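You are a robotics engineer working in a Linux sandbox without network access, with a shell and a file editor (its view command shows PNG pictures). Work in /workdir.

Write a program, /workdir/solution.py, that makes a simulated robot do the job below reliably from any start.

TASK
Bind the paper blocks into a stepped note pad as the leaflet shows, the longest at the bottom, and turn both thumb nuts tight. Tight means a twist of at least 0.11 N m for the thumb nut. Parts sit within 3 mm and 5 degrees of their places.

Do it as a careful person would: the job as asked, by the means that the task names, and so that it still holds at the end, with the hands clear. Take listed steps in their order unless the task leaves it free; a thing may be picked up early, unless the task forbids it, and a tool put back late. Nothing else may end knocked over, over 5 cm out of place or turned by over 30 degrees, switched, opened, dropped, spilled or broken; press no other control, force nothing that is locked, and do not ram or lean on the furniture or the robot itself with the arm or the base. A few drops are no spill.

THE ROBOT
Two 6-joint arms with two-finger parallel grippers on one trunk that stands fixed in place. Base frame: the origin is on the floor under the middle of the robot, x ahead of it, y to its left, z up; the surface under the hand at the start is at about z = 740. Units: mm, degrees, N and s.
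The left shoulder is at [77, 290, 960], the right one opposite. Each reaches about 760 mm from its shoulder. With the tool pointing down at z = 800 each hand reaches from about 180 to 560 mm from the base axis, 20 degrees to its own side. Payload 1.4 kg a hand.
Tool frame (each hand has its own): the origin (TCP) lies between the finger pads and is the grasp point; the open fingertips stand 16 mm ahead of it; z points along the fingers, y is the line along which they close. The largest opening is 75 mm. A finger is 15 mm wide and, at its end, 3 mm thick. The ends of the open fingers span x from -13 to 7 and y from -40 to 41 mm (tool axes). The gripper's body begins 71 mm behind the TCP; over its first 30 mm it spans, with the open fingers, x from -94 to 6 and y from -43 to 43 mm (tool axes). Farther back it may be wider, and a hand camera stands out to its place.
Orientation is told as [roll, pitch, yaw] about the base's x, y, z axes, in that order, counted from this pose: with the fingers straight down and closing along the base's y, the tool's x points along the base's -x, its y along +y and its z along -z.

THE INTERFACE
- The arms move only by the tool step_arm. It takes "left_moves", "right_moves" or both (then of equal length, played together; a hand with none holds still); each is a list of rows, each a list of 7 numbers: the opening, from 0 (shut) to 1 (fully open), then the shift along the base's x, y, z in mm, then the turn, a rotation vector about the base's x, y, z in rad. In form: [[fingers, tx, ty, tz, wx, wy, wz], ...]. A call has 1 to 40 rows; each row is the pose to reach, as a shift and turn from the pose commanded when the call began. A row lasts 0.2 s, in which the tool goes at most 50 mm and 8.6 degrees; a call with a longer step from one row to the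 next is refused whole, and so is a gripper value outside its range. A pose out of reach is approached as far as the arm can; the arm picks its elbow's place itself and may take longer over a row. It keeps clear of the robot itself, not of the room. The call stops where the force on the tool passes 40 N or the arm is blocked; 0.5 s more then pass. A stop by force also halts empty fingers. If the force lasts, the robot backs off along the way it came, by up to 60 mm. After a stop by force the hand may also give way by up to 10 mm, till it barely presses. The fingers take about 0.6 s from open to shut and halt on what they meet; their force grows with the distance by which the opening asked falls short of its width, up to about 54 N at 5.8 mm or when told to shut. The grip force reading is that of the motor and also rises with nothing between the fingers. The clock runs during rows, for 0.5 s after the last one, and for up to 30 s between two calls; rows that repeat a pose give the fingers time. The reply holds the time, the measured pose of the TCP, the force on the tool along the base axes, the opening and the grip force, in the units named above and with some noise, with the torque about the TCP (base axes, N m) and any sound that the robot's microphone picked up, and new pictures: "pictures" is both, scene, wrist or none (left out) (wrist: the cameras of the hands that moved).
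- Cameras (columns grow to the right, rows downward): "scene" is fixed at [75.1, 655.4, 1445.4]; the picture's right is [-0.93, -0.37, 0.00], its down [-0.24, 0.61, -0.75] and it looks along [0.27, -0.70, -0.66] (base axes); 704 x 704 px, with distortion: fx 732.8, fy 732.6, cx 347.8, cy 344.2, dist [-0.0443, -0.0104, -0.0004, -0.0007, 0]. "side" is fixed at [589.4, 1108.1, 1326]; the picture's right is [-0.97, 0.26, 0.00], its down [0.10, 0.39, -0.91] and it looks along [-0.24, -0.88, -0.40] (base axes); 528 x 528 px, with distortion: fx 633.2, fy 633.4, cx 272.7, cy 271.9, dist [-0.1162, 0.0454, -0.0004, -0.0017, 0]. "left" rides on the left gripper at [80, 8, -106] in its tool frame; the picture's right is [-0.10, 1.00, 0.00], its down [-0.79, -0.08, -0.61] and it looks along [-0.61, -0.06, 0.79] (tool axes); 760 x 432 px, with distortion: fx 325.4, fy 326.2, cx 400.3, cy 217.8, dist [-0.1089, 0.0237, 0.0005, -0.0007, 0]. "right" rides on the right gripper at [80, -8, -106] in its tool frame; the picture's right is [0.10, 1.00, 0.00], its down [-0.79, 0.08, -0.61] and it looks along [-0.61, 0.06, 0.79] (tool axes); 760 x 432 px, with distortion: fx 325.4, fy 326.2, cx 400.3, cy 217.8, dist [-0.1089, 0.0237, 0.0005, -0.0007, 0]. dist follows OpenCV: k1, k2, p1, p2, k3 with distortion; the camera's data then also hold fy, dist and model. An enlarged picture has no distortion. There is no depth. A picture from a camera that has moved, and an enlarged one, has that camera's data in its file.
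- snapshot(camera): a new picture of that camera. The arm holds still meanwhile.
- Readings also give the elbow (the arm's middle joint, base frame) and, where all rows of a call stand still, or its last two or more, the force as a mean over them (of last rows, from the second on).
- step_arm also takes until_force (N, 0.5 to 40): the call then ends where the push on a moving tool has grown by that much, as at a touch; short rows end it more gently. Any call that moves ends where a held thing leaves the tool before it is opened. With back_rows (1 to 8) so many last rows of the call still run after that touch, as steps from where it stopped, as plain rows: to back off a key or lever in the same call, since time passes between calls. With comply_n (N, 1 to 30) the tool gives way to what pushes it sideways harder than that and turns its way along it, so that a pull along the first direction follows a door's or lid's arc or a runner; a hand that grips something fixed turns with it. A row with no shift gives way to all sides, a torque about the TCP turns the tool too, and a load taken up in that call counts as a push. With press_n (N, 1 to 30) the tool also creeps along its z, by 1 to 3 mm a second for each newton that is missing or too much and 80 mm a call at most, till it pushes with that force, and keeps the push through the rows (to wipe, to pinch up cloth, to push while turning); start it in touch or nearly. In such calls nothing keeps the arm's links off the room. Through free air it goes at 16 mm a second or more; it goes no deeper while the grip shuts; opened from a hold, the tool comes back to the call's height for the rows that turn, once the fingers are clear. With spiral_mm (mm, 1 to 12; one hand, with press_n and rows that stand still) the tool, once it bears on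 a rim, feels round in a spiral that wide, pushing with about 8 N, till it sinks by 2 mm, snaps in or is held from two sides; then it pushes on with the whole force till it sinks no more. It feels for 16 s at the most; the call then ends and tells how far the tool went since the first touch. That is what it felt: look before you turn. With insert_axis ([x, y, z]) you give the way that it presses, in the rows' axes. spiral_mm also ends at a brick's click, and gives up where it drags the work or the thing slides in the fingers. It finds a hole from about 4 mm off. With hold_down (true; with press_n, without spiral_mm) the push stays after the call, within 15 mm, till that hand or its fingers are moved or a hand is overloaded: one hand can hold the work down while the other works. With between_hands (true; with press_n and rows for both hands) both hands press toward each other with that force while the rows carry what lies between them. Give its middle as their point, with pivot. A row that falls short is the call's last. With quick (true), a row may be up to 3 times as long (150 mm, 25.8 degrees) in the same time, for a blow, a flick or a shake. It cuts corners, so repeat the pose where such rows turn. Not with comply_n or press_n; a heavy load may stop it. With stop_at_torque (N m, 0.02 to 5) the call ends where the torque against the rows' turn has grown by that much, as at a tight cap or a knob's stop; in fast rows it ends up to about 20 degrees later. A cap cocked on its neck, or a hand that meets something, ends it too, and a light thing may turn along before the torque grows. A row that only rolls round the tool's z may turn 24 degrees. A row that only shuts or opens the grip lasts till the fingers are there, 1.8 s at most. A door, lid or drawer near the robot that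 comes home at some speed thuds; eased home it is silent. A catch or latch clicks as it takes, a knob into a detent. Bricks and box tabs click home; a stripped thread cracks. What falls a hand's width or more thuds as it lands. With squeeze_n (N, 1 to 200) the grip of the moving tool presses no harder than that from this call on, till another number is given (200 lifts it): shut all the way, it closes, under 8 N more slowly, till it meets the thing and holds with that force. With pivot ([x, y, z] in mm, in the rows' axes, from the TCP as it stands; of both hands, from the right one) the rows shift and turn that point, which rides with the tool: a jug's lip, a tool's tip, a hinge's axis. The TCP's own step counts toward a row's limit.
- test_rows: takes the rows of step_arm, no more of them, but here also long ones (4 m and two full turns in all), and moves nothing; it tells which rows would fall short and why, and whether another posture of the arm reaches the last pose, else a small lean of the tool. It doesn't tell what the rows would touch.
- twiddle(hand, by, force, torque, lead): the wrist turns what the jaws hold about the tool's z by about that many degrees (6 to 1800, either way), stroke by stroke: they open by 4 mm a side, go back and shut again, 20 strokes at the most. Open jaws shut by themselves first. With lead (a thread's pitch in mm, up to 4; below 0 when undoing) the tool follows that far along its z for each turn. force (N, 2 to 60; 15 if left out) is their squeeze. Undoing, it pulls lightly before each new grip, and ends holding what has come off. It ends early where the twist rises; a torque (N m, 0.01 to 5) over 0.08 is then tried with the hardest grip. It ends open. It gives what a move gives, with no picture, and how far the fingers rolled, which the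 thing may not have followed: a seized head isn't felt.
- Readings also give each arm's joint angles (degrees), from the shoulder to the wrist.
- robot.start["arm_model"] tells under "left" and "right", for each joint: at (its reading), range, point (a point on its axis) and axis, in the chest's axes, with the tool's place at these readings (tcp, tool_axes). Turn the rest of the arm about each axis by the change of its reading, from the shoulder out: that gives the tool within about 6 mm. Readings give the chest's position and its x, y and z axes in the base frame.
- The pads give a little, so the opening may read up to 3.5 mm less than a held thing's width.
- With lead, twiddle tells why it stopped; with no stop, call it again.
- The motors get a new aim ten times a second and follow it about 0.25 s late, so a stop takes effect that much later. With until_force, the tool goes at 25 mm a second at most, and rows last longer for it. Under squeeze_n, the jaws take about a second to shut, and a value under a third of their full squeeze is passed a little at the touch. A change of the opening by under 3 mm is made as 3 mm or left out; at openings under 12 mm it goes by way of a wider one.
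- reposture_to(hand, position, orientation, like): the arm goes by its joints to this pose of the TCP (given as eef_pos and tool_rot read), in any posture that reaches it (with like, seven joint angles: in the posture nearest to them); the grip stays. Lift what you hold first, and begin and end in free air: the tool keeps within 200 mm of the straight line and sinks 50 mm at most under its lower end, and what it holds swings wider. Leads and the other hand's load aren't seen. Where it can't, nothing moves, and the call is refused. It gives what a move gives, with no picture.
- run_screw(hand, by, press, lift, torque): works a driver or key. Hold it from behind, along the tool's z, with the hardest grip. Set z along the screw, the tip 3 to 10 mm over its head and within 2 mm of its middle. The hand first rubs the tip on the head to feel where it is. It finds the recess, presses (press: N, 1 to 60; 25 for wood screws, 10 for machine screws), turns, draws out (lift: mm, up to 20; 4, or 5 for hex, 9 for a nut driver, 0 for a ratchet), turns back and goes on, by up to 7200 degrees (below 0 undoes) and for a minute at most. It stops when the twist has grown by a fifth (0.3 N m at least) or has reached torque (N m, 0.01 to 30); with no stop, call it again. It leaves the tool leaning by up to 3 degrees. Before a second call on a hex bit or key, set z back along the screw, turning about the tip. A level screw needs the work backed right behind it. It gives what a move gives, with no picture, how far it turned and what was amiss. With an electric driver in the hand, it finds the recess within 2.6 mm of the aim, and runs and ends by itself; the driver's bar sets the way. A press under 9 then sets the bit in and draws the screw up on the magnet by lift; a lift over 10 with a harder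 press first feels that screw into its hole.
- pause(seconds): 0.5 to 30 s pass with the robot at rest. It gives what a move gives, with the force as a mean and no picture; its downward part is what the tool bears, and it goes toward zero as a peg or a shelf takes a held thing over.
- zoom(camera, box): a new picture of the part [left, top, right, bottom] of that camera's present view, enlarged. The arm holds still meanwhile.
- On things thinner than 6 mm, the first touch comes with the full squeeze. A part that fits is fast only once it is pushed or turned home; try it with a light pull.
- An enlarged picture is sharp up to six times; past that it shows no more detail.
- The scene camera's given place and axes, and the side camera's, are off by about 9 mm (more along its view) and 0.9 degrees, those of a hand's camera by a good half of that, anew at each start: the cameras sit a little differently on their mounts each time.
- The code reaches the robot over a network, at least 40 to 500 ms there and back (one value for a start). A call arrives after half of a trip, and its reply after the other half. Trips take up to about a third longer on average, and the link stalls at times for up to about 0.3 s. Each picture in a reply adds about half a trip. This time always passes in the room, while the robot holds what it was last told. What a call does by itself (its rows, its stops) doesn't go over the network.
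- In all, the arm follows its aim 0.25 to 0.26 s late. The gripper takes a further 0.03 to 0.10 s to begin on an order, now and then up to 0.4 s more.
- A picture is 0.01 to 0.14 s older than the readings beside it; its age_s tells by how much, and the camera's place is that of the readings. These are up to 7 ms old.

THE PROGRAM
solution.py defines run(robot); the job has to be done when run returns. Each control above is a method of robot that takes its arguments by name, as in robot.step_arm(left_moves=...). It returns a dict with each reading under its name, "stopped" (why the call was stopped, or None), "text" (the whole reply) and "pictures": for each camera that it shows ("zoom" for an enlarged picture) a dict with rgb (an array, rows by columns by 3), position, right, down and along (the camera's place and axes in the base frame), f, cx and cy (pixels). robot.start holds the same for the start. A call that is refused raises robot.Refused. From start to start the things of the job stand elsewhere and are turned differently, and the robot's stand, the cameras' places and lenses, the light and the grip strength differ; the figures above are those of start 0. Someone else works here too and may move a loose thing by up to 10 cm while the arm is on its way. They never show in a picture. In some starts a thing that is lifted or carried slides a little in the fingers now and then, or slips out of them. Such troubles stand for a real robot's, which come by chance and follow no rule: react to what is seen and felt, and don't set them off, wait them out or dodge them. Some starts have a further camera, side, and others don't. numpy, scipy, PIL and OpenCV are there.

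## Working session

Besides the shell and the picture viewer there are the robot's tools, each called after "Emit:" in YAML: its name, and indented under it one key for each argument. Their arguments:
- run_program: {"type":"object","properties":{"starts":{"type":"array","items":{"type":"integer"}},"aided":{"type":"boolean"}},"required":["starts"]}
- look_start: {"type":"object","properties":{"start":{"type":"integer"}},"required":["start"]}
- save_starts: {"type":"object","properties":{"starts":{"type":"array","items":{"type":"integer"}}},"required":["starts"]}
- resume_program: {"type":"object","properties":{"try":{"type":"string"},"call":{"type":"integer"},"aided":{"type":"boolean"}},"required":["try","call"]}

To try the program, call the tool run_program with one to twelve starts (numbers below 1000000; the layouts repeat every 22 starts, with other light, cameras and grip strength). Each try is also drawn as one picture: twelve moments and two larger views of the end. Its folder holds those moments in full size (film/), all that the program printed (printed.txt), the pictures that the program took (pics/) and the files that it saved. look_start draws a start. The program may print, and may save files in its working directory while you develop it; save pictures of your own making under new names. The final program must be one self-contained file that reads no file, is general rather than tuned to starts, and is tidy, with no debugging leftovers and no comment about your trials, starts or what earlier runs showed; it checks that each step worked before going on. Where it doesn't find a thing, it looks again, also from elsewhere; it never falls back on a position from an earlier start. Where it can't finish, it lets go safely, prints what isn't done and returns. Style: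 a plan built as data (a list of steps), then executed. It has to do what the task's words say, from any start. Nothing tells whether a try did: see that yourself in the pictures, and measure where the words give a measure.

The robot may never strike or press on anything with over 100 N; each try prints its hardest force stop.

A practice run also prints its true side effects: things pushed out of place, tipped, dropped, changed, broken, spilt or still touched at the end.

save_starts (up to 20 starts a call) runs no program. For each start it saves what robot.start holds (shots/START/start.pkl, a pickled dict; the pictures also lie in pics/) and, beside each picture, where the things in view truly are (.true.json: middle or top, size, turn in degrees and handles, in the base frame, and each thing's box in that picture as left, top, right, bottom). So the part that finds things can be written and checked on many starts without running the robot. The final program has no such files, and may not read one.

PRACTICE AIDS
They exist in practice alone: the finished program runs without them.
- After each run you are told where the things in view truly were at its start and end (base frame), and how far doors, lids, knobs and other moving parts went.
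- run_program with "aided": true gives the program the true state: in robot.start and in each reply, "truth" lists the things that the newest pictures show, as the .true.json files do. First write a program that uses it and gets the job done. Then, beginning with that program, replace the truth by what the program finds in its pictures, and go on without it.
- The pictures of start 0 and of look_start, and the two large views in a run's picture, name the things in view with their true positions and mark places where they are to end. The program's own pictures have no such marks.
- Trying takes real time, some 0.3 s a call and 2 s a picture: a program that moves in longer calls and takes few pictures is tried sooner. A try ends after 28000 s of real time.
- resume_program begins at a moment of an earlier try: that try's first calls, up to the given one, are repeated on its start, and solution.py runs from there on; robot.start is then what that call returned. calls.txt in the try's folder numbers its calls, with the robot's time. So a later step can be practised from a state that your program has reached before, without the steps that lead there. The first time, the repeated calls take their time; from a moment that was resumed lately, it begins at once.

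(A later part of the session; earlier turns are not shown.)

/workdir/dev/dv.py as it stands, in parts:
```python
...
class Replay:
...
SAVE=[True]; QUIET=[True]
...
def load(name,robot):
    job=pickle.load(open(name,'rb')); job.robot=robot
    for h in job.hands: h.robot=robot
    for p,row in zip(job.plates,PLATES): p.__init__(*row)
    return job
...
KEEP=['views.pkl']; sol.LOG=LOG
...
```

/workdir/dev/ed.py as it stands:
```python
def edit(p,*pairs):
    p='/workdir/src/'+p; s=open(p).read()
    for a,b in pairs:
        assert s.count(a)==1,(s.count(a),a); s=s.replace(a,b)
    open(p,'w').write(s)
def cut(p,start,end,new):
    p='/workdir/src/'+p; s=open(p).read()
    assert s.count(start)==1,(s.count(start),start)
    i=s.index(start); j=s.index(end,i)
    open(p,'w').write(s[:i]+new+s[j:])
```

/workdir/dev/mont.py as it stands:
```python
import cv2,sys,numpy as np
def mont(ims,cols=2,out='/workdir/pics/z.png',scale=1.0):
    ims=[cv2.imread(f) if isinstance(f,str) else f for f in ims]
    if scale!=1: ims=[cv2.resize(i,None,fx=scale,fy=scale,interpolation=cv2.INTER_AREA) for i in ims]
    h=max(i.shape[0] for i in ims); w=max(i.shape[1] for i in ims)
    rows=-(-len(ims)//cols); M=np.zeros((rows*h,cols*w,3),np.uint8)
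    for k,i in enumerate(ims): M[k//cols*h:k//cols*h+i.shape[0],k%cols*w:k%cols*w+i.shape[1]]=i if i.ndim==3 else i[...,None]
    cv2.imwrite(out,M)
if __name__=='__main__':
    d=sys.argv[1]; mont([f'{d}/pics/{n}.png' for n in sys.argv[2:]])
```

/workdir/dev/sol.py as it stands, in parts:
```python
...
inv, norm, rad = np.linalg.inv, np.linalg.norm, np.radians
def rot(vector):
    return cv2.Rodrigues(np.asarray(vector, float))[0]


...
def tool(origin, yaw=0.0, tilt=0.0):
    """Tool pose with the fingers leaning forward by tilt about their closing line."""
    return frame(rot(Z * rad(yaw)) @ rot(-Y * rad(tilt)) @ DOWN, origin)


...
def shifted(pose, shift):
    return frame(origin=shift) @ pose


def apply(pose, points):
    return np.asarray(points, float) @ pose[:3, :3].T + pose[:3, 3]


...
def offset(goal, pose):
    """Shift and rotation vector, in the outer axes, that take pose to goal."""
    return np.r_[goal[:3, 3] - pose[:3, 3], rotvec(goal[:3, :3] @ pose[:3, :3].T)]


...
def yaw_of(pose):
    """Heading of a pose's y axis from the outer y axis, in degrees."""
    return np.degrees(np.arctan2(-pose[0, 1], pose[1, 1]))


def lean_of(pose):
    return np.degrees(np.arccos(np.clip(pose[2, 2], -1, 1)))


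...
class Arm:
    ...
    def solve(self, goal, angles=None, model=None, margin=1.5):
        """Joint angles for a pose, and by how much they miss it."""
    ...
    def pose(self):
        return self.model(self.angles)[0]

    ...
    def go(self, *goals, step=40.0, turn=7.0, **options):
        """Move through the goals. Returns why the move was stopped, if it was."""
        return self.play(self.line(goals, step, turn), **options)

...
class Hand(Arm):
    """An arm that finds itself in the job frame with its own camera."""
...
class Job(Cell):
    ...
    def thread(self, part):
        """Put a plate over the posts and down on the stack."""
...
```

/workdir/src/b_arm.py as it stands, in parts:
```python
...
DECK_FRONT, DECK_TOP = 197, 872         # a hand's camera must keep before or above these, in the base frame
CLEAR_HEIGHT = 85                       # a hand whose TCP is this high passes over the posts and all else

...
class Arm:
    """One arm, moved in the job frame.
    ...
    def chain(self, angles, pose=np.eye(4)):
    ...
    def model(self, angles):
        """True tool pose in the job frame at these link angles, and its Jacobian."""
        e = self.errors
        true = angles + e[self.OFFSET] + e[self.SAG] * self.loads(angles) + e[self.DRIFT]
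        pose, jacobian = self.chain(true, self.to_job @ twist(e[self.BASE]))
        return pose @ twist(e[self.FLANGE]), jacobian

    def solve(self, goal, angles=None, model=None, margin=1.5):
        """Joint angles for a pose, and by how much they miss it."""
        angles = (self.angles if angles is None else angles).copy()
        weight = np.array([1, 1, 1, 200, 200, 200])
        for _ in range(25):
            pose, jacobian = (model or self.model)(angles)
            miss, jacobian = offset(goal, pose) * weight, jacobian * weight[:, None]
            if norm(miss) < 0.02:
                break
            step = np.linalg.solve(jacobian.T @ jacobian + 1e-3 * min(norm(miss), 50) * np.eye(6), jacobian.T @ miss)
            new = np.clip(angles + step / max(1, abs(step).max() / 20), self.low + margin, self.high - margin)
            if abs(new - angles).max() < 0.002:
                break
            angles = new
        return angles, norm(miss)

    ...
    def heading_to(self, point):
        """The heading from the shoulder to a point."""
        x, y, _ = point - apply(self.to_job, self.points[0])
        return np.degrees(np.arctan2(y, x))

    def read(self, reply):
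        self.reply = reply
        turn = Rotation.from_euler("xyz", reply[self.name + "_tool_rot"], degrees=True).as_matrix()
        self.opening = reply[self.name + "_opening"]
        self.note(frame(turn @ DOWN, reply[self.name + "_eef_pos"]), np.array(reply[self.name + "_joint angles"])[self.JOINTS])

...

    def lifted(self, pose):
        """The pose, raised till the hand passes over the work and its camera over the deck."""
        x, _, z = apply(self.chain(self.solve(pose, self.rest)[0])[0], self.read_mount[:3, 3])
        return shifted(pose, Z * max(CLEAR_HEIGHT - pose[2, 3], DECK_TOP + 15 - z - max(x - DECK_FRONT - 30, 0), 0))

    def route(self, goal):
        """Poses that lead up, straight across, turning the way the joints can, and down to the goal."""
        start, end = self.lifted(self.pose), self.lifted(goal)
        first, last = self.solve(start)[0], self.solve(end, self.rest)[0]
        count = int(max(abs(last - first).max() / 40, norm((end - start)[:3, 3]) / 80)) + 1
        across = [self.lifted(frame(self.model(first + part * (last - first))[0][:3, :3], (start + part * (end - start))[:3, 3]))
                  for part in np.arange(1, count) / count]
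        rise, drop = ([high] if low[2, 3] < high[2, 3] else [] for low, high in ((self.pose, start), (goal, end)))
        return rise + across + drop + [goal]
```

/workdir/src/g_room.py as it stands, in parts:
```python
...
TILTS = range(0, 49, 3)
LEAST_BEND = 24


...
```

```bash
cd /workdir/dev; cat > u8.py <<'EOF'
from dv import *
import traceback
SAVE[0]=False; KEEP[0]=None; QUIET[0]=False
rp=Replay('040_start48'); rp.i=112
job=load('/workdir/runs/040_start48/job04.pkl',rp)
try: job.thread(job.plates[2])
except Trouble: 
    print(traceback.format_exc()[-900:])
    h=job.hands[0]; print(h.angles,h.pose)
    for dz in (0,10,20,30,40,50,60): print(dz,h.solve(shifted(h.pose,Z*dz)))
    part=job.plates[2]
job=load('/workdir/runs/040_start54/job07.pkl',None)
for p in job.parts: print(p.name,p.pose[:3,3],round(yaw_of(p.pose)),round(lean_of(p.pose)))
EOF
python3 u8.py
```

```text
  creep   [-0.1 -0.  -0.1 -0.1  0.1 -0. ]
   sides   [45 63 53 71 53]
   sides   [45 63 53 71 53]
identify  teal p True share 0.77 col 0.84 marks 0.45 [  37.8 -104.8   13.9] 1.24 0.23
  creep   [-0.   0.1 -0.  -0.1  0.  -0. ]
  down  teal p 0.79 [ 0.1  0.2 -1. ] 0.78
grip  teal p left 55.40 36.00 [-8.   0.  -4.5]
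d(job.plates[2])
         ~~~~~~~~~~^^^^^^^^^^^^^^^
  File "/workdir/dev/sol.py", line 1482, in thread
    self.lower_onto_posts(hand, seat @ turn, 2.2)
    ~~~~~~~~~~~~~~~~~~~~~^^^^^^^^^^^^^^^^^^^^^^^^
  File "/workdir/dev/sol.py", line 1439, in lower_onto_posts
    self.travel(hand, goal(POST_TOP + height))
    ~~~~~~~~~~~^^^^^^^^^^^^^^^^^^^^^^^^^^^^^^^
  File "/workdir/dev/sol.py", line 1189, in travel
    hand.move(*hand.route(goal), **options)
    ~~~~~~~~~^^^^^^^^^^^^^^^^^^^^^^^^^^^^^^
  File "/workdir/dev/sol.py", line 700, in move
    stopped = self.go(*goals, **options)
  File "/workdir/dev/sol.py", line 321, in go
    return self.play(self.line(goals, step, turn), **options)
                     ~~~~~~~~~^^^^^^^^^^^^^^^^^^^
  File "/workdir/dev/sol.py", line 314, in line
    raise Trouble(f"the {self.name} hand cannot reach there")
sol.Trouble: the left hand cannot reach there

[ 37.64  77.64  24.94  48.13 110.06  34.04] [[  -0.81   -0.02    0.58   24.1 ]
 [  -0.01    1.      0.02 -106.69]
 [  -0.58    0.01   -0.81   52.72]
 [   0.      0.      0.      1.  ]]
0 (array([ 37.64,  77.64,  24.94,  48.13, 110.06,  34.04]), np.float64(0.0))
10 (array([ 37.63,  78.2 ,  21.55,  50.96, 110.05,  34.04]), np.float64(0.00027913599574285993))
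20 (array([ 37.62,  82.64,  10.22,  57.82, 110.05,  34.02]), np.float64(0.25153857533729174))
30 (array([ 37.61,  82.05,   9.19,  59.42, 110.04,  34.01]), np.float64(1.6849758681274736))
40 (array([ 37.59,  79.81,  11.49,  59.09, 110.01,  33.92]), np.float64(27.785797104650754))
50 (array([ 37.59,  71.44,  26.53,  52.5 , 110.02,  33.94]), np.float64(5.871945367312536))
60 (array([ 37.58,  81.23,   4.3 ,  64.91, 110.01,  33.92]), np.float64(9.084260636414049))
purple paper block [2.5 0.  8. ] 0 0
blue paper block [ 6.5  0.  11. ] 0 0
teal paper block [10.5  0.  14. ] 0 0
green paper block [14.5  0.  17. ] 0 0
yellow paper block [18.5  0.  20. ] 0 0
orange paper block [-107.66  104.98   13.98] -1 0
red paper block [-103.84 -186.13   13.97] 1 0
pink paper block [ 57.77 269.12  13.98] -1 0
front cover [-95.58 185.92  13.97] 1 0
binding bar [-121.4   144.19   14.31] 88 6
thumb nut [-159.03  -45.47    0.9 ] 0 0
thumb nut [-184.96 -101.49    0.78] 0 0
```

```bash
cd /workdir; for f in runs/033_start*/log.txt runs/038_start*/log.txt runs/039_start*/log.txt runs/040_start*/log.txt; do grep -B1 "^identify #[0-9]* bindin" $f | grep -v "^--" | paste - - | awk -v f=$(basename $(dirname $f)) '{print f, $0}' | sed 's/sides//; s/identify//; s/bindin//' | tr -s ' \t' ' ' | cut -c1-140; done | sort -t' ' -k12,12 | awk '{print}' | head -120
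```

```text
038_start7 [65 63 0 88 73] #6 False share 0.45 col 0.19 marks 0.00 [-73. 102.9 14. ] 178.66 0.26
040_start55 [65 63 0 88 72] #5 False share 0.59 col 0.19 marks 0.00 [-72.9 102.9 13.9] 178.59 0.31
040_start53 [65 62 0 87 72] #6 False share 0.58 col 0.23 marks -0.00 [-73. 103. 13.9] 178.63 0.30
033_start25 [ 17. 17. 5. 1661.6 4755.5 114.6] #6 False share 0.32 col 0.93 marks 0.02 [-96. -59.6 1.8] 76.09 4.00
033_start38 [ 15. 15. 10. 687.5 859.4 -630.3] #6 False share 0.32 col 0.86 marks -0.11 [ -72.4 -259.9 4. ] 13.78 0.01
033_start25 [ 16. 63. 5. 974. 57.3 -286.5] #16 False share 0.34 col 0.91 marks -0.05 [-35. 178.7 2.2] 87.72 4.57
033_start25 [ 0. 79. 58. 229.2 2692.9 3838.8] #15 False share 0.38 col 0.98 marks -0.00 [-74.4 186.3 14. ] 0.99 0.02
038_start2 [93 69 70 42 81] #8 True share 0.60 col 0.39 marks 0.42 [-153.9 -96.2 11.8] 68.38 4.91
033_start31 [ 67. 62. 0. 4984.7 4182.6 4010.7] #4 False share 0.45 col 0.32 marks -0.00 [-73.3 102.1 14. ] 178.60 0.32
040_start91 [51 77 81 73 68] #83 True share 0.71 col 0.48 marks 0.51 [-94.2 -54.3 0.7] 88.73 0.12
033_start31 [ 68. 14. 53. 3724.2 -229.2 -114.6] #5 False share 0.52 col 0.92 marks -0.04 [ -87.7 -248.6 18.9] -0.87 7.88
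040_start57 [56 59 69 73 66] #84 True share 0.74 col 0.52 marks 0.56 [-144.3 -45.3 0.7] 94.94 0.26
038_start13 [66 73 76 77 64] #87 True share 0.62 col 0.55 marks 0.64 [-144.3 -45.3 0.7] 94.77 0.10
038_start7 [-7 33 53 -6 1] #14 False share 0.36 col 0.57 marks -0.07 [57. -5.8 9.1] 3.09 6.89
033_start25 [ 75. 69. 15. 1375.1 515.7 -171.9] #12 False share 0.58 col 0.61 marks -0.03 [ 42.7 -146. 14. ] 89.06 0.16
040_start50 [57 74 38 84 72] #74 True share 0.62 col 0.58 marks 0.38 [-136.8 -253.7 11.5] 87.88 23.43
040_start58 [35 5 28 21 11] #5 False share 0.39 col 0.60 marks 0.05 [ -59.7 -261.4 21.5] 27.00 5.39
038_start1 [40 33 36 59 63] #99 True share 0.73 col 0.61 marks 0.33 [-12.1 99.6 4. ] -1.25 0.03
033_start25 [ 76. 71. 86. 4755.5 4411.8 4125.3] #20 True share 0.66 col 0.94 marks 0.71 [-95.5 -52.4 0.8] 88.60 0.40
038_start18 [84 79 57 86 78] #17 True share 0.79 col 0.67 marks 0.57 [-151.3 173.7 3.1] 12.69 8.61
038_start21 [95 87 76 76 89] #8 True share 0.68 col 0.67 marks 0.76 [-143.1 -63.1 10. ] 30.30 21.39
040_start59 [59 81 64 55 76] #81 True share 0.67 col 0.69 marks 0.55 [-181.8 5.7 0.8] 161.15 0.22
038_start21 [80 67 19 82 64] #85 True share 0.68 col 0.71 marks 0.19 [-143.9 -64. 9. ] 30.53 22.23
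040_start53 [82 79 76 58 73] #79 True share 0.70 col 0.72 marks 0.58 [-155.5 33.2 0.8] 60.19 0.18
040_start54 [79 86 26 81 5] #16 False share 0.46 col 0.74 marks 0.05 [ 5.2 145.2 45.7] 89.19 10.55
033_start32 [ 35. 64. 51. 4297.2 4125.3 4125.3] #7 True share 0.76 col 0.73 marks 0.35 [ -41.3 -381.5 -0. ] 53.64 0.06
040_start61 [45 78 74 79 79] #80 True share 0.57 col 0.76 marks 0.45 [-124.2 -15. 0.5] 38.96 0.54
040_start54 [68 6 14 59 9] #20 False share 0.51 col 0.77 marks 0.06 [-111.4 144.4 19.3] 88.02 15.67
040_start60 [73 68 79 75 74] #78 True share 0.71 col 0.77 marks 0.68 [-123.8 20.1 0.5] -1.17 0.45
033_start31 [ 74. 70. 76. 4068. 4354.5 3781.5] #14 True share 0.78 col 0.84 marks 0.66 [ 7.6 -226.6 11.5] 89.13 15.57
033_start38 [ 76. 83. 67. 4526.4 4239.9 4583.7] #12 True share 0.78 col 0.88 marks 0.67 [ 19.3 -285.9 17. ] 20.62 0.10
040_start58 [34 53 46 61 60] #78 True share 0.59 col 0.78 marks 0.34 [ -52.6 -263.6 9.4] 30.47 14.66
038_start14 [49 35 47 69 75] #5 True share 0.76 col 0.79 marks 0.35 [ -47.5 -267. 2.6] 29.58 10.88
038_start18 [63 40 74 59 74] #92 True share 0.75 col 0.79 marks 0.40 [ -0.2 101.7 4. ] -0.11 0.07
038_start1 [94 66 81 69 84] #83 True share 0.64 col 0.80 marks 0.66 [-132.3 -25.9 0.7] 126.50 0.23
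038_start12 [75 62 77 71 71] #80 True share 0.65 col 0.81 marks 0.62 [-119. 18.9 0.6] -0.12 0.38
038_start2 [67 70 74 81 61] #90 True share 0.75 col 0.81 marks 0.61 [-153. -95.9 8.2] 64.41 15.52
038_start21 [20 60 79 20 56] #83 False share 0.48 col 0.81 marks 0.20 [-144.6 -64. 9. ] 29.71 20.01
038_start21 [44 24 80 30 58] #81 False share 0.52 col 0.81 marks 0.24 [-144. -63.3 9.6] 28.84 20.70
038_start7 [54 12 41 13 1] #17 False share 0.62 col 0.81 marks 0.01 [-45.7 103.1 3. ] -0.57 15.83
040_start54 [-2 -1 -5 2 22] #21 False share 0.36 col 0.81 marks -0.05 [-87.2 150.4 16.9] 141.63 0.12
038_start8 [55 73 82 60 70] #8 True share 0.74 col 0.82 marks 0.55 [-106.7 -255.8 4. ] 171.89 0.15
040_start55 [72 54 67 91 64] #44 True share 0.67 col 0.82 marks 0.54 [ 42.8 -317.2 9.7] 142.80 20.43
038_start5 [78 77 74 77 68] #83 True share 0.72 col 0.83 marks 0.68 [-148.2 -48.2 0.7] 123.01 0.14
040_start55 [76 39 66 91 68] #43 True share 0.69 col 0.83 marks 0.39 [ 42.9 -317.3 9.5] 142.67 20.60
038_start21 [37 -5 75 73 53] #79 False share 0.54 col 0.84 marks -0.05 [-143.7 -63.6 9.6] 31.36 19.79
040_start50 [55 62 77 76 70] #6 True share 0.64 col 0.84 marks 0.55 [-137.1 -252.7 11.9] 86.68 19.71
040_start54 [69 73 23 69 8] #23 True share 0.53 col 0.84 marks 0.08 [-121.4 144.2 14.3] 88.42 5.64
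038_start21 [90 74 74 80 82] #84 True share 0.76 col 0.85 marks 0.74 [-144.5 -63.1 11.3] 32.46 16.21
038_start18 [76 47 74 68 59] #76 True share 0.78 col 0.86 marks 0.47 [-151.6 173.8 3.2] 12.66 8.44
038_start21 [90 64 70 81 75] #82 True share 0.71 col 0.86 marks 0.64 [-144.3 -63.1 11.4] 32.40 15.75
040_start52 [59 65 73 63 70] #6 True share 0.74 col 0.86 marks 0.59 [-106.7 -255.8 4. ] 171.88 0.20
040_start55 [69 83 52 68 67] #77 True share 0.76 col 0.86 marks 0.52 [-128.7 -22.2 0.6] -88.17 0.45
040_start60 [18 -7 7 17 7] #7 False share 0.41 col 0.86 marks -0.07 [ -79.5 -265.1 -13.5] 9.77 0.03
038_start21 [89 63 72 80 77] #80 True share 0.72 col 0.87 marks 0.63 [-144.3 -63. 11.5] 32.50 15.71
038_start7 [47 57 36 47 58] #80 True share 0.69 col 0.87 marks 0.36 [ -54.3 -226.2 9.7] 149.63 15.38
040_start53 [60 72 76 73 72] #80 True share 0.68 col 0.87 marks 0.60 [-155.8 32.9 0.5] 60.30 0.34
038_start13 [83 41 70 55 71] #95 True share 0.78 col 0.88 marks 0.41 [ -8.1 100.8 3.9] 0.59 0.35
040_start55 [43 30 55 35 68] #12 True share 0.77 col 0.88 marks 0.30 [ 42.9 -317.2 9.9] 143.03 20.12
040_start58 [77 49 59 72 78] #18 True share 0.78 col 0.88 marks 0.49 [ -53. -263.6 10.4] 30.21 14.11
040_start60 [77 79 64 78 76] #15 True share 0.78 col 0.88 marks 0.64 [ 19.1 -285.6 17.1] 20.59 0.18
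038_start7 [-8 11 11 1 2] #21 False share 0.37 col 0.89 marks -0.08 [-78.6 157.4 3.1] 178.31 6.44
038_start7 [21 -1 12 5 -2] #20 False share 0.41 col 0.89 marks -0.02 [-76.1 156.9 1.7] 0.93 3.33
040_start60 [85 85 38 34 82] #45 True share 0.68 col 0.90 marks 0.34 [ 19. -285.8 16.9] 20.47 0.09
038_start0 [58 82 71 64 86] #74 True share 0.64 col 0.93 marks 0.58 [-162.6 25.8 0.6] 155.87 0.61
038_start12 [83 90 55 78 69] #33 True share 0.73 col 0.94 marks 0.55 [ 0.3 -81.3 16.9] 26.37 0.41
038_start13 [94 76 82 90 86] #7 True share 0.79 col 0.94 marks 0.76 [-143.9 -44.8 0.8] 94.98 0.20
040_start57 [88 73 76 86 83] #7 True share 0.82 col 0.94 marks 0.73 [-144.2 -44.8 0.7] 95.02 0.26
040_start59 [92 82 62 88 83] #6 True share 0.79 col 0.95 marks 0.62 [-181.7 6.2 0.7] 161.32 0.25
040_start53 [75 68 78 72 73] #13 True share 0.82 col 0.97 marks 0.68 [ 8.4 -227.7 11.5] 89.31 16.04
040_start61 [68 95 81 77 87] #8 True share 0.63 col 0.97 marks 0.68 [-124.1 -14.9 0.8] 39.05 0.27
038_start5 [93 74 76 89 83] #6 True share 0.84 col 0.98 marks 0.74 [-148.3 -47.9 0.8] 122.91 0.23
038_start7 [67 45 84 80 71] #22 True share 0.75 col 0.98 marks 0.45 [ -55.4 -226.1 10.4] 149.67 14.68
040_start53 [66 62 54 88 71] #75 True share 0.83 col 0.98 marks 0.54 [ 5.7 -227.9 11.3] 89.60 15.01
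040_start54 [-1 56 62 24 65] #15 False share 0.47 col 0.98 marks -0.01 [-73.5 186. 13.9] 0.75 0.23
040_start91 [70 78 77 84 82] #6 True share 0.73 col 0.98 marks 0.70 [-93.8 -54. 0.8] 88.76 0.30
038_start0 [95 80 84 93 86] #8 True share 0.82 col 0.99 marks 0.80 [-162.4 26. 0.8] 155.75 0.19
038_start1 [93 79 80 90 82] #7 True share 0.80 col 0.99 marks 0.79 [-132.4 -25. 0.8] 127.14 0.21
038_start12 [86 88 72 79 80] #8 True share 0.78 col 0.99 marks 0.72 [ 0.3 -81.2 17. ] 26.61 0.10
039_start47 [71 79 75 84 81] #6 True share 0.79 col 0.99 marks 0.71 [-94. -54. 0.8] 88.83 0.24
039_start69 [73 80 78 88 83] #6 True share 0.73 col 0.99 marks 0.73 [-93.9 -53.9 0.8] 88.77 0.27
038_start4 [90 90 76 70 83] #7 True share 0.75 col 1.00 marks 0.70 [-119.8 48.5 8.1] 16.30 15.44
040_start48 [90 90 77 70 84] #7 True share 0.74 col 1.00 marks 0.70 [-119.5 48.4 8.2] 16.44 15.66
033_start25 [61. 79. 42. 57.3 57.3 57.3] #17 False share 0.43 col 0.83 marks 0.01 [-59.5 104.6 25. ] -1.17 3.56
038_start7 [ 8 -4 15 -2 30] #7 False share 0.30 col 0.84 marks -0.04 [ -70.1 -262.2 4.7] 140.09 10.16
040_start53 [ 1 -8 14 38 10] #78 False share 0.28 col 0.17 marks -0.08 [-150.8 63.6 4.5] 55.08 3.46
040_start54 [ 0 -2 59 50 41] #22 False share 0.47 col 0.97 marks -0.02 [-74.8 185.3 16. ] 0.84 0.10
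040_start54 [ 0 2 3 -3 36] #17 False share 0.38 col 0.64 marks -0.03 [-62.6 143.2 6.2] 165.73 3.77
040_start58 [ 0 1 59 48 43] #17 False share 0.45 col 0.95 marks 0.00 [-74.9 185.5 16. ] 0.76 0.10
040_start58 [ 2 19 -1 11 31] #12 False share 0.25 col 0.83 marks -0.01 [ -33.7 -267.2 10.9] -9.16 5.22
033_start28 [ 59. 66. 78. 4068. 4182.6 3495. ] #6 True share 0.72 col 0.95 marks 0.59 [-137. -252.7 12. ] 86.44 18.92
033_start33 [ 38. 41. 13. 1604.3 3838.8 3495. ] #13 True share 0.72 col 0.49 marks 0.13 [ 42.7 -317.9 9.4] 143.00 20.15
```

```bash
cd /workdir; for f in runs/038_start*/log.txt runs/039_start*/log.txt runs/040_start*/log.txt; do grep "^identify" $f | sed 's/ p / /; s/ pa / /' | awk -v f=$(basename $(dirname $f)) '{s=$6+$10; if(($4=="True" && s<0.93)||($4=="False" && s>0.6)) print s, f, $0}' | cut -c1-140; done | sort -n
```

```text
0.61 040_start54 identify #23 bindin True share 0.53 col 0.84 marks 0.08 [-121.4  144.2   14.3] 88.42 5.64
0.63 038_start7 identify #17 bindin False share 0.62 col 0.81 marks 0.01 [-45.7 103.1   3. ] -0.57 15.83
0.66 038_start13 identify #120 thumb  True share 0.52 col 0.71 marks 0.14 [85.5 11.5  8. ] -0.00 0.02
0.68 038_start21 identify #83 bindin False share 0.48 col 0.81 marks 0.20 [-144.6  -64.     9. ] 29.71 20.01
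0.68 040_start57 identify #3 teal False share 0.73 col 0.92 marks -0.05 [  32.9 -104.6   14. ] 1.18 0.07
0.7 040_start57 identify #4 teal False share 0.70 col 0.92 marks 0.00 [  33.1 -104.5   13.9] -178.82 0.06
0.72 038_start8 identify #4 teal False share 0.73 col 0.83 marks -0.01 [  37.7 -104.5   13.9] -178.84 0.10
0.72 040_start60 identify #4 teal True share 0.65 col 0.90 marks 0.07 [  35.6 -104.7   15.8] 0.91 1.79
0.73 038_start8 identify #5 teal True share 0.67 col 0.82 marks 0.06 [  34.3 -104.8   15.2] 0.69 3.24
0.75 038_start13 identify #81 front  True share 0.59 col 0.85 marks 0.16 [ -31.5 -100.9    3.9] 0.02 0.70
0.75 038_start18 identify #20 purple False share 0.75 col 0.91 marks 0.00 [ 29.2 104.4  14. ] 179.54 0.27
0.76 038_start18 identify #18 purple False share 0.77 col 0.93 marks -0.01 [ 26.7 104.4  14. ] 179.52 0.03
0.76 038_start21 identify #81 bindin False share 0.52 col 0.81 marks 0.24 [-144.   -63.3    9.6] 28.84 20.70
0.77 040_start59 identify #5 front  True share 0.56 col 0.40 marks 0.21 [-206.6    7.    13.2] -18.51 6.21
0.78 040_start57 identify #14 teal False share 0.79 col 0.94 marks -0.01 [  37.5 -104.4   13.9] -178.85 0.13
0.79 040_start57 identify #13 teal False share 0.80 col 0.94 marks -0.01 [  37.5 -104.4   13.9] -178.85 0.13
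0.8 039_start69 identify #16 pink True share 0.64 col 0.50 marks 0.16 [ 55.4 265.4  14.2] 0.32 0.48
0.81 038_start13 identify #130 thumb  True share 0.61 col 0.54 marks 0.20 [ 75.3 103.6   4. ] -0.00 0.01
0.86 038_start13 identify #119 thumb  False share 0.49 col 0.55 marks 0.37 [81.5 40.1  8. ] -0.00 0.01
0.87 038_start13 identify #115 thumb  False share 0.50 col 0.65 marks 0.37 [83.5 36.7  8. ] -0.00 0.01
0.87 038_start21 identify #85 bindin True share 0.68 col 0.71 marks 0.19 [-143.9  -64.     9. ] 30.53 22.23
0.88 038_start13 identify #129 thumb  True share 0.65 col 0.71 marks 0.23 [ 61.7 110.4  14. ] -0.00 0.00
0.92 039_start47 identify #18 pink True share 0.72 col 0.39 marks 0.20 [ 55.3 265.5  14.2] 0.51 0.36
0.92 040_start58 identify #37 green  True share 0.73 col 0.57 marks 0.19 [ 41.5 186.6  14. ] -0.37 0.10
0.93 040_start58 identify #78 bindin True share 0.59 col 0.78 marks 0.34 [ -52.6 -263.6    9.4] 30.47 14.66
1.34 038_start1 identify #18 thumb  False share 0.76 col 0.97 marks 0.58 [-178.    38.5    0.9] 0.00 0.01
1.34 040_start61 identify #10 thumb  False share 0.72 col 0.95 marks 0.62 [-142.8  -25.7    0.9] 0.00 0.01
1.42 038_start1 identify #9 thumb  False share 0.75 col 0.79 marks 0.67 [-178.    37.8    0.8] -0.00 0.01
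1.43 038_start8 identify #10 thumb  False share 0.77 col 0.86 marks 0.66 [-121.5   38.2   -0. ] -0.00 0.01
1.44 038_start13 identify #117 thumb  False share 0.78 col 0.78 marks 0.66 [-188.    38.2   -0. ] -0.00 0.00
1.44 040_start52 identify #8 thumb  False share 0.80 col 0.91 marks 0.64 [-121.7   37.6    0.8] -0.01 0.01
1.47 040_start50 identify #8 thumb  False share 0.76 col 0.94 marks 0.71 [-154.    30.7    0.9] -0.00 0.01
1.48 038_start12 identify #10 thumb  False share 0.72 col 0.91 marks 0.76 [-165.2  -47.4   -0. ] 0.00 0.01
1.48 038_start13 identify #116 thumb  False share 0.82 col 0.93 marks 0.66 [-187.8   37.8    0. ] -0.00 0.00
1.48 038_start13 identify #9 thumb  False share 0.81 col 0.98 marks 0.67 [-121.5    3.5   -0. ] -0.00 0.00
1.49 038_start0 identify #10 thumb  False share 0.82 col 0.98 marks 0.67 [-98.9  24.1  -0. ] -0.00 0.00
1.49 038_start2 identify #10 thumb  False share 0.79 col 0.89 marks 0.70 [-155.8    3.    -0. ] -0.00 0.01
1.49 040_start57 identify #9 thumb  False share 0.81 col 0.96 marks 0.68 [-121.8    2.9    0.8] 0.00 0.00
1.5 039_start47 identify #8 thumb  False share 0.82 col 0.98 marks 0.68 [-133.6   28.8    0.9] 0.00 0.01
1.5 040_start60 identify #9 thumb  False share 0.75 col 0.92 marks 0.75 [-136.6  -36.1    0.9] 0.01 0.01
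1.51 038_start7 identify #9 thumb  False share 0.78 col 0.93 marks 0.73 [-129.7  -23.     0.8] 0.00 0.01
1.51 039_start69 identify #8 thumb  False share 0.81 col 0.98 marks 0.70 [-133.6   29.1    0.8] -0.00 0.01
1.51 040_start53 identify #8 thumb  False share 0.84 col 0.92 marks 0.67 [-108.6   23.2    0.9] -0.00 0.01
1.51 040_start58 identify #7 thumb  False share 0.77 col 0.96 marks 0.74 [-141.9   14.8    0.9] 0.00 0.01
1.52 038_start21 identify #10 thumb  False share 0.79 col 0.99 marks 0.73 [-148.3   28.2    0.8] 0.00 0.01
1.52 038_start5 identify #8 thumb  False share 0.80 col 0.94 marks 0.72 [-148.6   10.2   -0. ] -0.00 0.01
1.52 040_start54 identify #7 thumb  False share 0.78 col 0.90 marks 0.74 [-159.   -45.5    0.9] -0.00 0.01
1.52 040_start55 identify #7 thumb  False share 0.80 col 0.94 marks 0.72 [-135.    15.7    0.8] 0.00 0.01
1.55 038_start14 identify #7 thumb  False share 0.83 col 0.94 marks 0.72 [-141.8   14.7    0.8] 0.00 0.01
1.55 038_start4 identify #9 thumb  False share 0.77 col 0.92 marks 0.78 [-152.3  -37.4    0.8] 0.00 0.01
1.56 040_start91 identify #8 thumb  False share 0.78 col 0.89 marks 0.78 [-177.5  -60.3    0.9] -0.00 0.00
1.57 038_start18 identify #7 thumb  False share 0.83 col 0.88 marks 0.74 [-163.4   -1.8    0.8] 0.00 0.01
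1.57 040_start48 identify #9 thumb  False share 0.79 col 0.88 marks 0.78 [-152.4  -37.3    0.9] 0.00 0.01
1.59 038_start13 identify #118 thumb  False share 0.79 col 0.84 marks 0.80 [-187.8   38.    -0. ] -0.01 0.01
1.62 040_start59 identify #8 thumb  False share 0.82 col 0.90 marks 0.80 [-162.1  -60.7    0.8] 0.00 0.01
```

View /workdir/runs/040_start50/film.png

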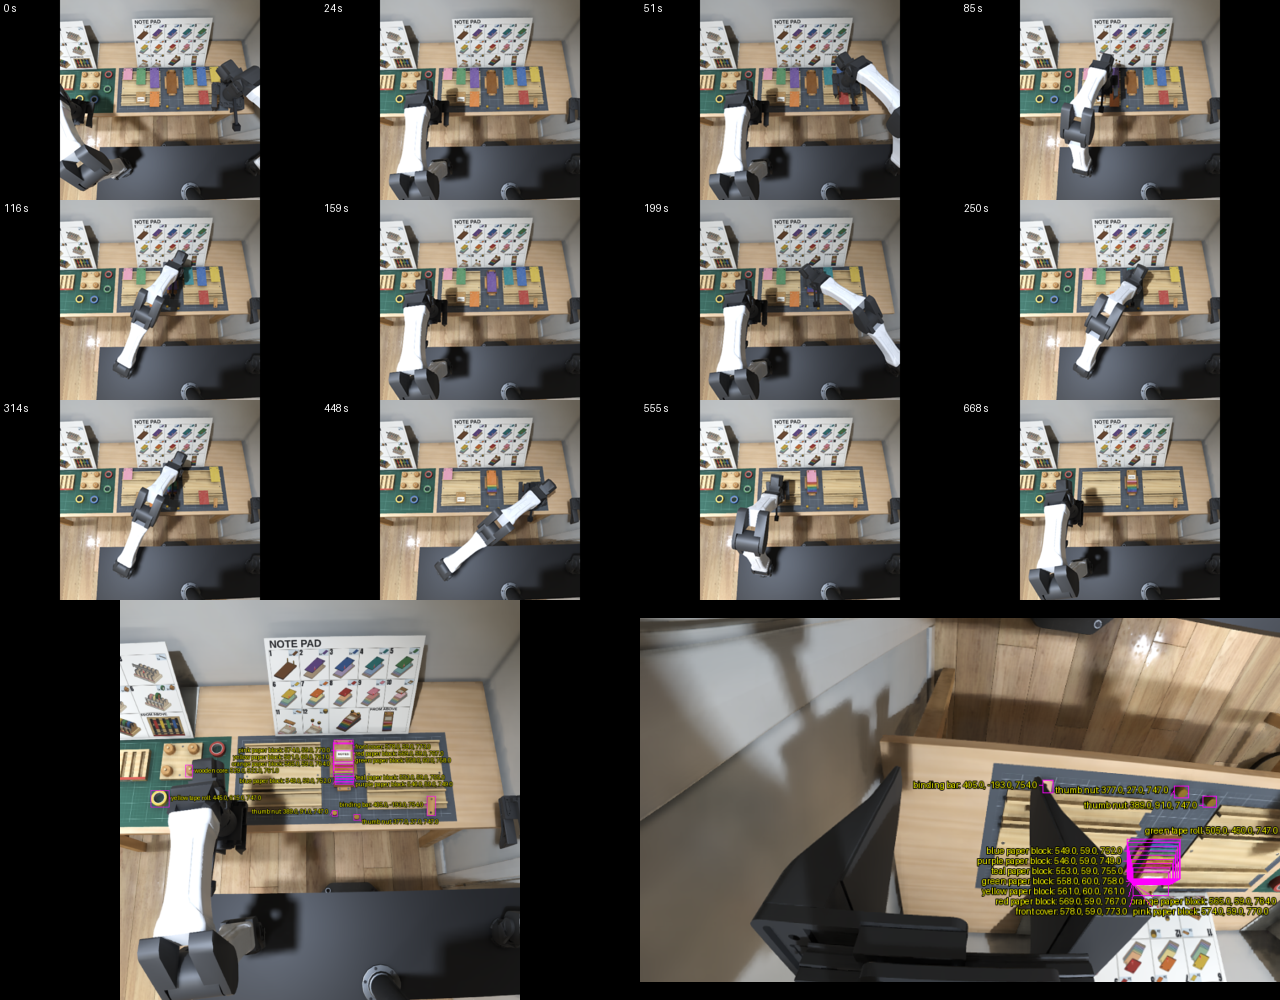

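```bash
cd /workdir; ls runs/040_start50/ runs/040_start50/film | head -40; ls runs/040_start*/pics/000_side.png
```

```text
runs/040_start50/:
calls.txt
dbg
film
film.png
job00.pkl
job01.pkl
job02.pkl
job03.pkl
job04.pkl
job05.pkl
job06.pkl
job07.pkl
job08.pkl
job09.pkl
job10.pkl
job11.pkl
log.txt
pics
printed.txt
rec.pkl
sol_used.py
solution.py
views.pkl

runs/040_start50/film:
00_0s.png
01_24s.png
02_51s.png
03_85s.png
04_116s.png
05_159s.png
06_199s.png
07_250s.png
08_314s.png
09_448s.png
10_555s.png
11_668s.png
runs/040_start48/pics/000_side.png
runs/040_start50/pics/000_side.png
runs/040_start52/pics/000_side.png
runs/040_start53/pics/000_side.png
runs/040_start54/pics/000_side.png
runs/040_start55/pics/000_side.png
runs/040_start57/pics/000_side.png
runs/040_start58/pics/000_side.png
runs/040_start59/pics/000_side.png
runs/040_start60/pics/000_side.png
runs/040_start61/pics/000_side.png
runs/040_start91/pics/000_side.png
```

```bash
cd /workdir; cat > solution.py <<'EOF'
import sys; sys.path.insert(0,'/workdir/dev')
from dv import *
def run(robot):
    L,R=Hand(robot,'left'),Hand(robot,'right')
    for mover,parked in ((L,R),(R,L)):
        s=mover.way
        mover.go(tool((300,20+s*250,970)))
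        for park in ((250,320,970,0),(250,320,1100,0),(220,320,1180,20)):
            try: st=parked.go(tool((park[0],20-s*park[1],park[2]),0,park[3]))
            except Trouble as e: print(park,e); continue
            print(parked.name,park,st,np.round(parked.angles),parked.reply[parked.name+'_elbow'])
            n=bad=0; txt=[]
            for x in (300,400,500):
              for y in (-120,-200,-280):
                for tilt,yaw in ((12,0),(33,0),(12,-60),(33,-60),(12,-110),(20,45)):
                    g=tool((x,s*y,830),s*yaw,tilt)
                    if mover.solve(g,mover.rest)[1]>1: continue
                    r=robot.test_rows(**{mover.name+'_moves':[[1.0,*map(float,offset(g,mover.command))]]})
                    n+=1
                    if 'other arm' in r['text']: bad+=1; txt.append((x,y,tilt,yaw))
            print('  ',n,bad,txt)
    print(r['text'],r.keys())
EOF
```

```text
(no output)
```

Emit:
run_program:
  starts: [50]

```text
start 50: the program ran to its end; ended at 18 s after 28 calls; force stops 0; side effects: none; picture: runs/041_start50/film.png
truly, at the start (base frame, mm): purple paper block middle [572.0, 163.0, 755.0], turned -89.0 degrees; blue paper block middle [576.0, -125.0, 755.0], turned -91.0 degrees; teal paper block middle [580.0, -45.0, 755.0], turned -89.0 degrees; green paper block middle [584.0, 246.0, 755.0], turned -91.0 degrees; yellow paper block middle [588.0, -209.0, 755.0], turned -89.0 degrees; orange paper block middle [435.0, 165.0, 755.0], turned -91.0 degrees; red paper block middle [439.0, -126.0, 755.0], turned -89.0 degrees; pink paper block middle [600.0, 328.0, 755.0], turned -91.0 degrees; front cover middle [447.0, 246.0, 755.0], turned -89.0 degrees; binding bar middle [405.0, -193.0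, 754.0], turned -2.0 degrees; thumb nut middle [389.0, 91.0, 747.0], turned -117.0 degrees; thumb nut middle [377.0, 27.0, 747.0], turned 143.0 degrees; blue tape roll middle [440.0, 525.0, 747.0], turned -90.0 degrees; yellow tape roll middle [445.0, 615.0, 747.0], turned -90.0 degrees; green tape roll middle [505.0, 450.0, 747.0], turned -90.0 degrees; wooden core middle [529.0, 522.0, 761.0], turned -90.0 degrees
truly, at the end (base frame, mm): purple paper block middle [572.0, 163.0, 755.0], turned -89.0 degrees; blue paper block middle [576.0, -125.0, 755.0], turned -91.0 degrees; teal paper block middle [580.0, -45.0, 755.0], turned -89.0 degrees; green paper block middle [584.0, 246.0, 755.0], turned -91.0 degrees; yellow paper block middle [588.0, -209.0, 755.0], turned -89.0 degrees; orange paper block middle [435.0, 165.0, 755.0], turned -91.0 degrees; red paper block middle [439.0, -126.0, 755.0], turned -89.0 degrees; pink paper block middle [600.0, 328.0, 755.0], turned -91.0 degrees; front cover middle [447.0, 246.0, 755.0], turned -89.0 degrees; binding bar middle [405.0, -193.0, 754.0], turned -2.0 degrees; thumb nut middle [389.0, 91.0, 747.0], turned -117.0 degrees; thumb nut middle [377.0, 27.0, 747.0], turned 143.0 degrees; blue tape roll middle [440.0, 525.0, 747.0], turned -90.0 degrees; green tape roll middle [505.0, 450.0, 747.0], turned -90.0 degrees; wooden core middle [529.0, 522.0, 761.0], turned -90.0 degrees; yellow tape roll middle [445.0, 615.0, 747.0], turned -90.0 degrees
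right (250, 320, 970, 0) None [ -0.  -9. 115.  74.  90.  -0.] [40.1, -300.1, 1220.8]
   12 2 [(300, -200, 33, 0), (300, -200, 33, -60)]
(250, 320, 1100, 0) the right hand cannot reach there
(220, 320, 1180, 20) the right hand cannot reach there
left (250, 320, 970, 0) None [-10.  -8. 114.  74.  90. -10.] [43.1, 297.0, 1220.9]
   12 1 [(300, -200, 33, 0)]
(250, 320, 1100, 0) the left hand cannot reach there
(220, 320, 1180, 20) the left hand cannot reach there
every row is in reach dict_keys(['stopped', 'text', 'every row is in reach', 'pictures'])
```

```bash
cd /workdir/dev; python3 - <<'EOF'
from ed import *
edit('b_arm.py',('jacobian.T @ jacobian + 1e-3 * min(norm(miss), 50) * np.eye(6)','jacobian.T @ jacobian + 0.03 * min(norm(miss), 20) * np.eye(6)'))
cut('b_arm.py','''    def lifted(self, pose):''','''    def route(self''','''    def lifted(self, pose):
        """The pose, raised till the hand passes over the work and its camera over the deck, and drawn in to within reach."""
        x, _, z = apply(self.chain(self.solve(pose, self.rest)[0])[0], self.read_mount[:3, 3])
        pose = shifted(pose, Z * max(CLEAR_HEIGHT - pose[2, 3], DECK_TOP + 15 - z - max(x - DECK_FRONT - 30, 0), 0))
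        for _ in range(10):
            if self.solve(pose, self.rest)[0][2] > LEAST_BEND - 4:
                break
            pose = shifted(pose, rot(Z * rad(self.heading_to(pose[:3, 3]))) @ X * -5)
        return pose

''')
edit('b_arm.py',('CLEAR_HEIGHT = 85 ','LEAST_BEND = 24                         # an elbow that is bent less than this counts as stretched\nCLEAR_HEIGHT = 85 '))
edit('g_room.py',('LEAST_BEND = 24\n',''))
EOF
python3 build.py; cat > u9.py <<'EOF'
from dv import *
import importlib.util
sp=importlib.util.spec_from_file_location('old','/workdir/runs/040_start48/sol_used.py'); old=importlib.util.module_from_spec(sp); sp.loader.exec_module(old)
job=load('/workdir/runs/040_start48/job04.pkl',None); h=job.hands[0]; rs=np.random.default_rng(0)
res=[]; T=[0,0]
for _ in range(400):
    q=rs.uniform((-40,-20,8,-60,40,-100),(70,90,150,85,140,100)); g=h.model(q)[0]
    if lean_of(g)<125 or not 0<g[2,3]<250: continue
    g=shifted(g,rs.normal(0,20,3)); r=[]
    for k,f in enumerate((old.Arm.solve,Arm.solve)):
        t=time.time(); a,m=f(h,g,h.rest); T[k]+=time.time()-t; r+=[m,a[2]]
    res.append(r)
res=np.array(res); print(len(res),T,(res[:,0]<.5).sum(),(res[:,2]<.5).sum()); print(res[(res[:,0]>.05)|(res[:,2]>.05)])
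EOF
python3 u9.py; cd ..; python3 - <<'EOF'
s=open('solution.py').read()
s=s.replace("((250,320,970,0),(250,320,1100,0),(220,320,1180,20))","((250,320,970,0),(360,320,1170,45),(400,320,1250,55))").replace("for x in (300,400,500)","for x in (280,340,400,460)").replace("(-120,-200,-280)","(-100,-160,-220,-280)").replace("((12,0),(33,0),(12,-60),(33,-60),(12,-110),(20,45))","((12,0),(33,0),(42,0),(12,-60),(33,-60),(12,-110),(33,-110),(20,45),(36,30))")
open('solution.py','w').write(s)
EOF
```

```text
68 [0.3773622512817383, 0.3782362937927246] 61 61
[[ 3.34  3.6   2.08 14.31]
 [17.41  3.5  12.47 14.32]
 [17.42 29.19 10.99 31.29]
 [ 5.2   9.93  3.11 14.29]
 [ 8.06 32.24  5.86 14.33]
 [ 9.46 16.49  3.36 14.26]
 [18.52  3.5  13.07 14.29]]
```

Emit:
run_program:
  starts: [50]

```text
start 50: the program ran to its end; ended at 123 s after 320 calls; force stops 0; side effects: none; picture: runs/042_start50/film.png
truly, at the start (base frame, mm): purple paper block middle [572.0, 163.0, 755.0], turned -89.0 degrees; blue paper block middle [576.0, -125.0, 755.0], turned -91.0 degrees; teal paper block middle [580.0, -45.0, 755.0], turned -89.0 degrees; green paper block middle [584.0, 246.0, 755.0], turned -91.0 degrees; yellow paper block middle [588.0, -209.0, 755.0], turned -89.0 degrees; orange paper block middle [435.0, 165.0, 755.0], turned -91.0 degrees; red paper block middle [439.0, -126.0, 755.0], turned -89.0 degrees; pink paper block middle [600.0, 328.0, 755.0], turned -91.0 degrees; front cover middle [447.0, 246.0, 755.0], turned -89.0 degrees; binding bar middle [405.0, -193.0, 754.0], turned -2.0 degrees; thumb nut middle [389.0, 91.0, 747.0], turned -117.0 degrees; thumb nut middle [377.0, 27.0, 747.0], turned 143.0 degrees; blue tape roll middle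 [440.0, 525.0, 747.0], turned -90.0 degrees; yellow tape roll middle [445.0, 615.0, 747.0], turned -90.0 degrees; green tape roll middle [505.0, 450.0, 747.0], turned -90.0 degrees; wooden core middle [529.0, 522.0, 761.0], turned -90.0 degrees
truly, at the end (base frame, mm): purple paper block middle [572.0, 163.0, 755.0], turned -89.0 degrees; blue paper block middle [576.0, -125.0, 755.0], turned -91.0 degrees; teal paper block middle [580.0, -45.0, 755.0], turned -89.0 degrees; green paper block middle [584.0, 246.0, 755.0], turned -91.0 degrees; yellow paper block middle [588.0, -209.0, 755.0], turned -89.0 degrees; orange paper block middle [435.0, 165.0, 755.0], turned -91.0 degrees; red paper block middle [439.0, -126.0, 755.0], turned -89.0 degrees; pink paper block middle [600.0, 328.0, 755.0], turned -91.0 degrees; front cover middle [447.0, 246.0, 755.0], turned -89.0 degrees; binding bar middle [405.0, -193.0, 754.0], turned -2.0 degrees; thumb nut middle [389.0, 91.0, 747.0], turned -117.0 degrees; thumb nut middle [377.0, 27.0, 747.0], turned 143.0 degrees; back board middle [543.0, 60.0, 763.0], turned -90.0 degrees
right (250, 320, 970, 0) None [  0.  -8. 114.  74.  90.   0.] [42.1, -300.0, 1220.9]
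   52 12 [(280, -160, 12, 0), (280, -160, 33, 0), (280, -160, 12, -60), (280, -160, 12, -110), (280, -220, 42, 0), (280, -220, 33, -60), (280, -220, 33, -110), (280, -280, 33, -60), (340, -160, 33, 0), (340, -160, 42, 0), (340, -220, 33, -60), (400, -160, 42, 0)]
right (360, 320, 1170, 45) None [ -0. -12.  79.  69.  90.   0.] [23.9, -300.0, 1217.9]
   52 0 []
right (400, 320, 1250, 55) None [ 0. -2. 53. 73. 90.  0.] [73.2, -300.1, 1224.1]
   52 0 []
left (250, 320, 970, 0) None [-10.  -8. 114.  74.  90. -10.] [42.9, 297.0, 1220.9]
   52 2 [(280, -220, 42, 0), (280, -280, 33, -60)]
left (360, 320, 1170, 45) None [-11. -11.  78.  70.  82.  -8.] [28.0, 294.1, 1218.9]
   52 0 []
left (400, 320, 1250, 55) None [-10.  -0.  51.  74.  82.  -6.] [80.0, 303.2, 1224.1]
   52 0 []
every row is in reach dict_keys(['stopped', 'text', 'every row is in reach', 'pictures'])
```

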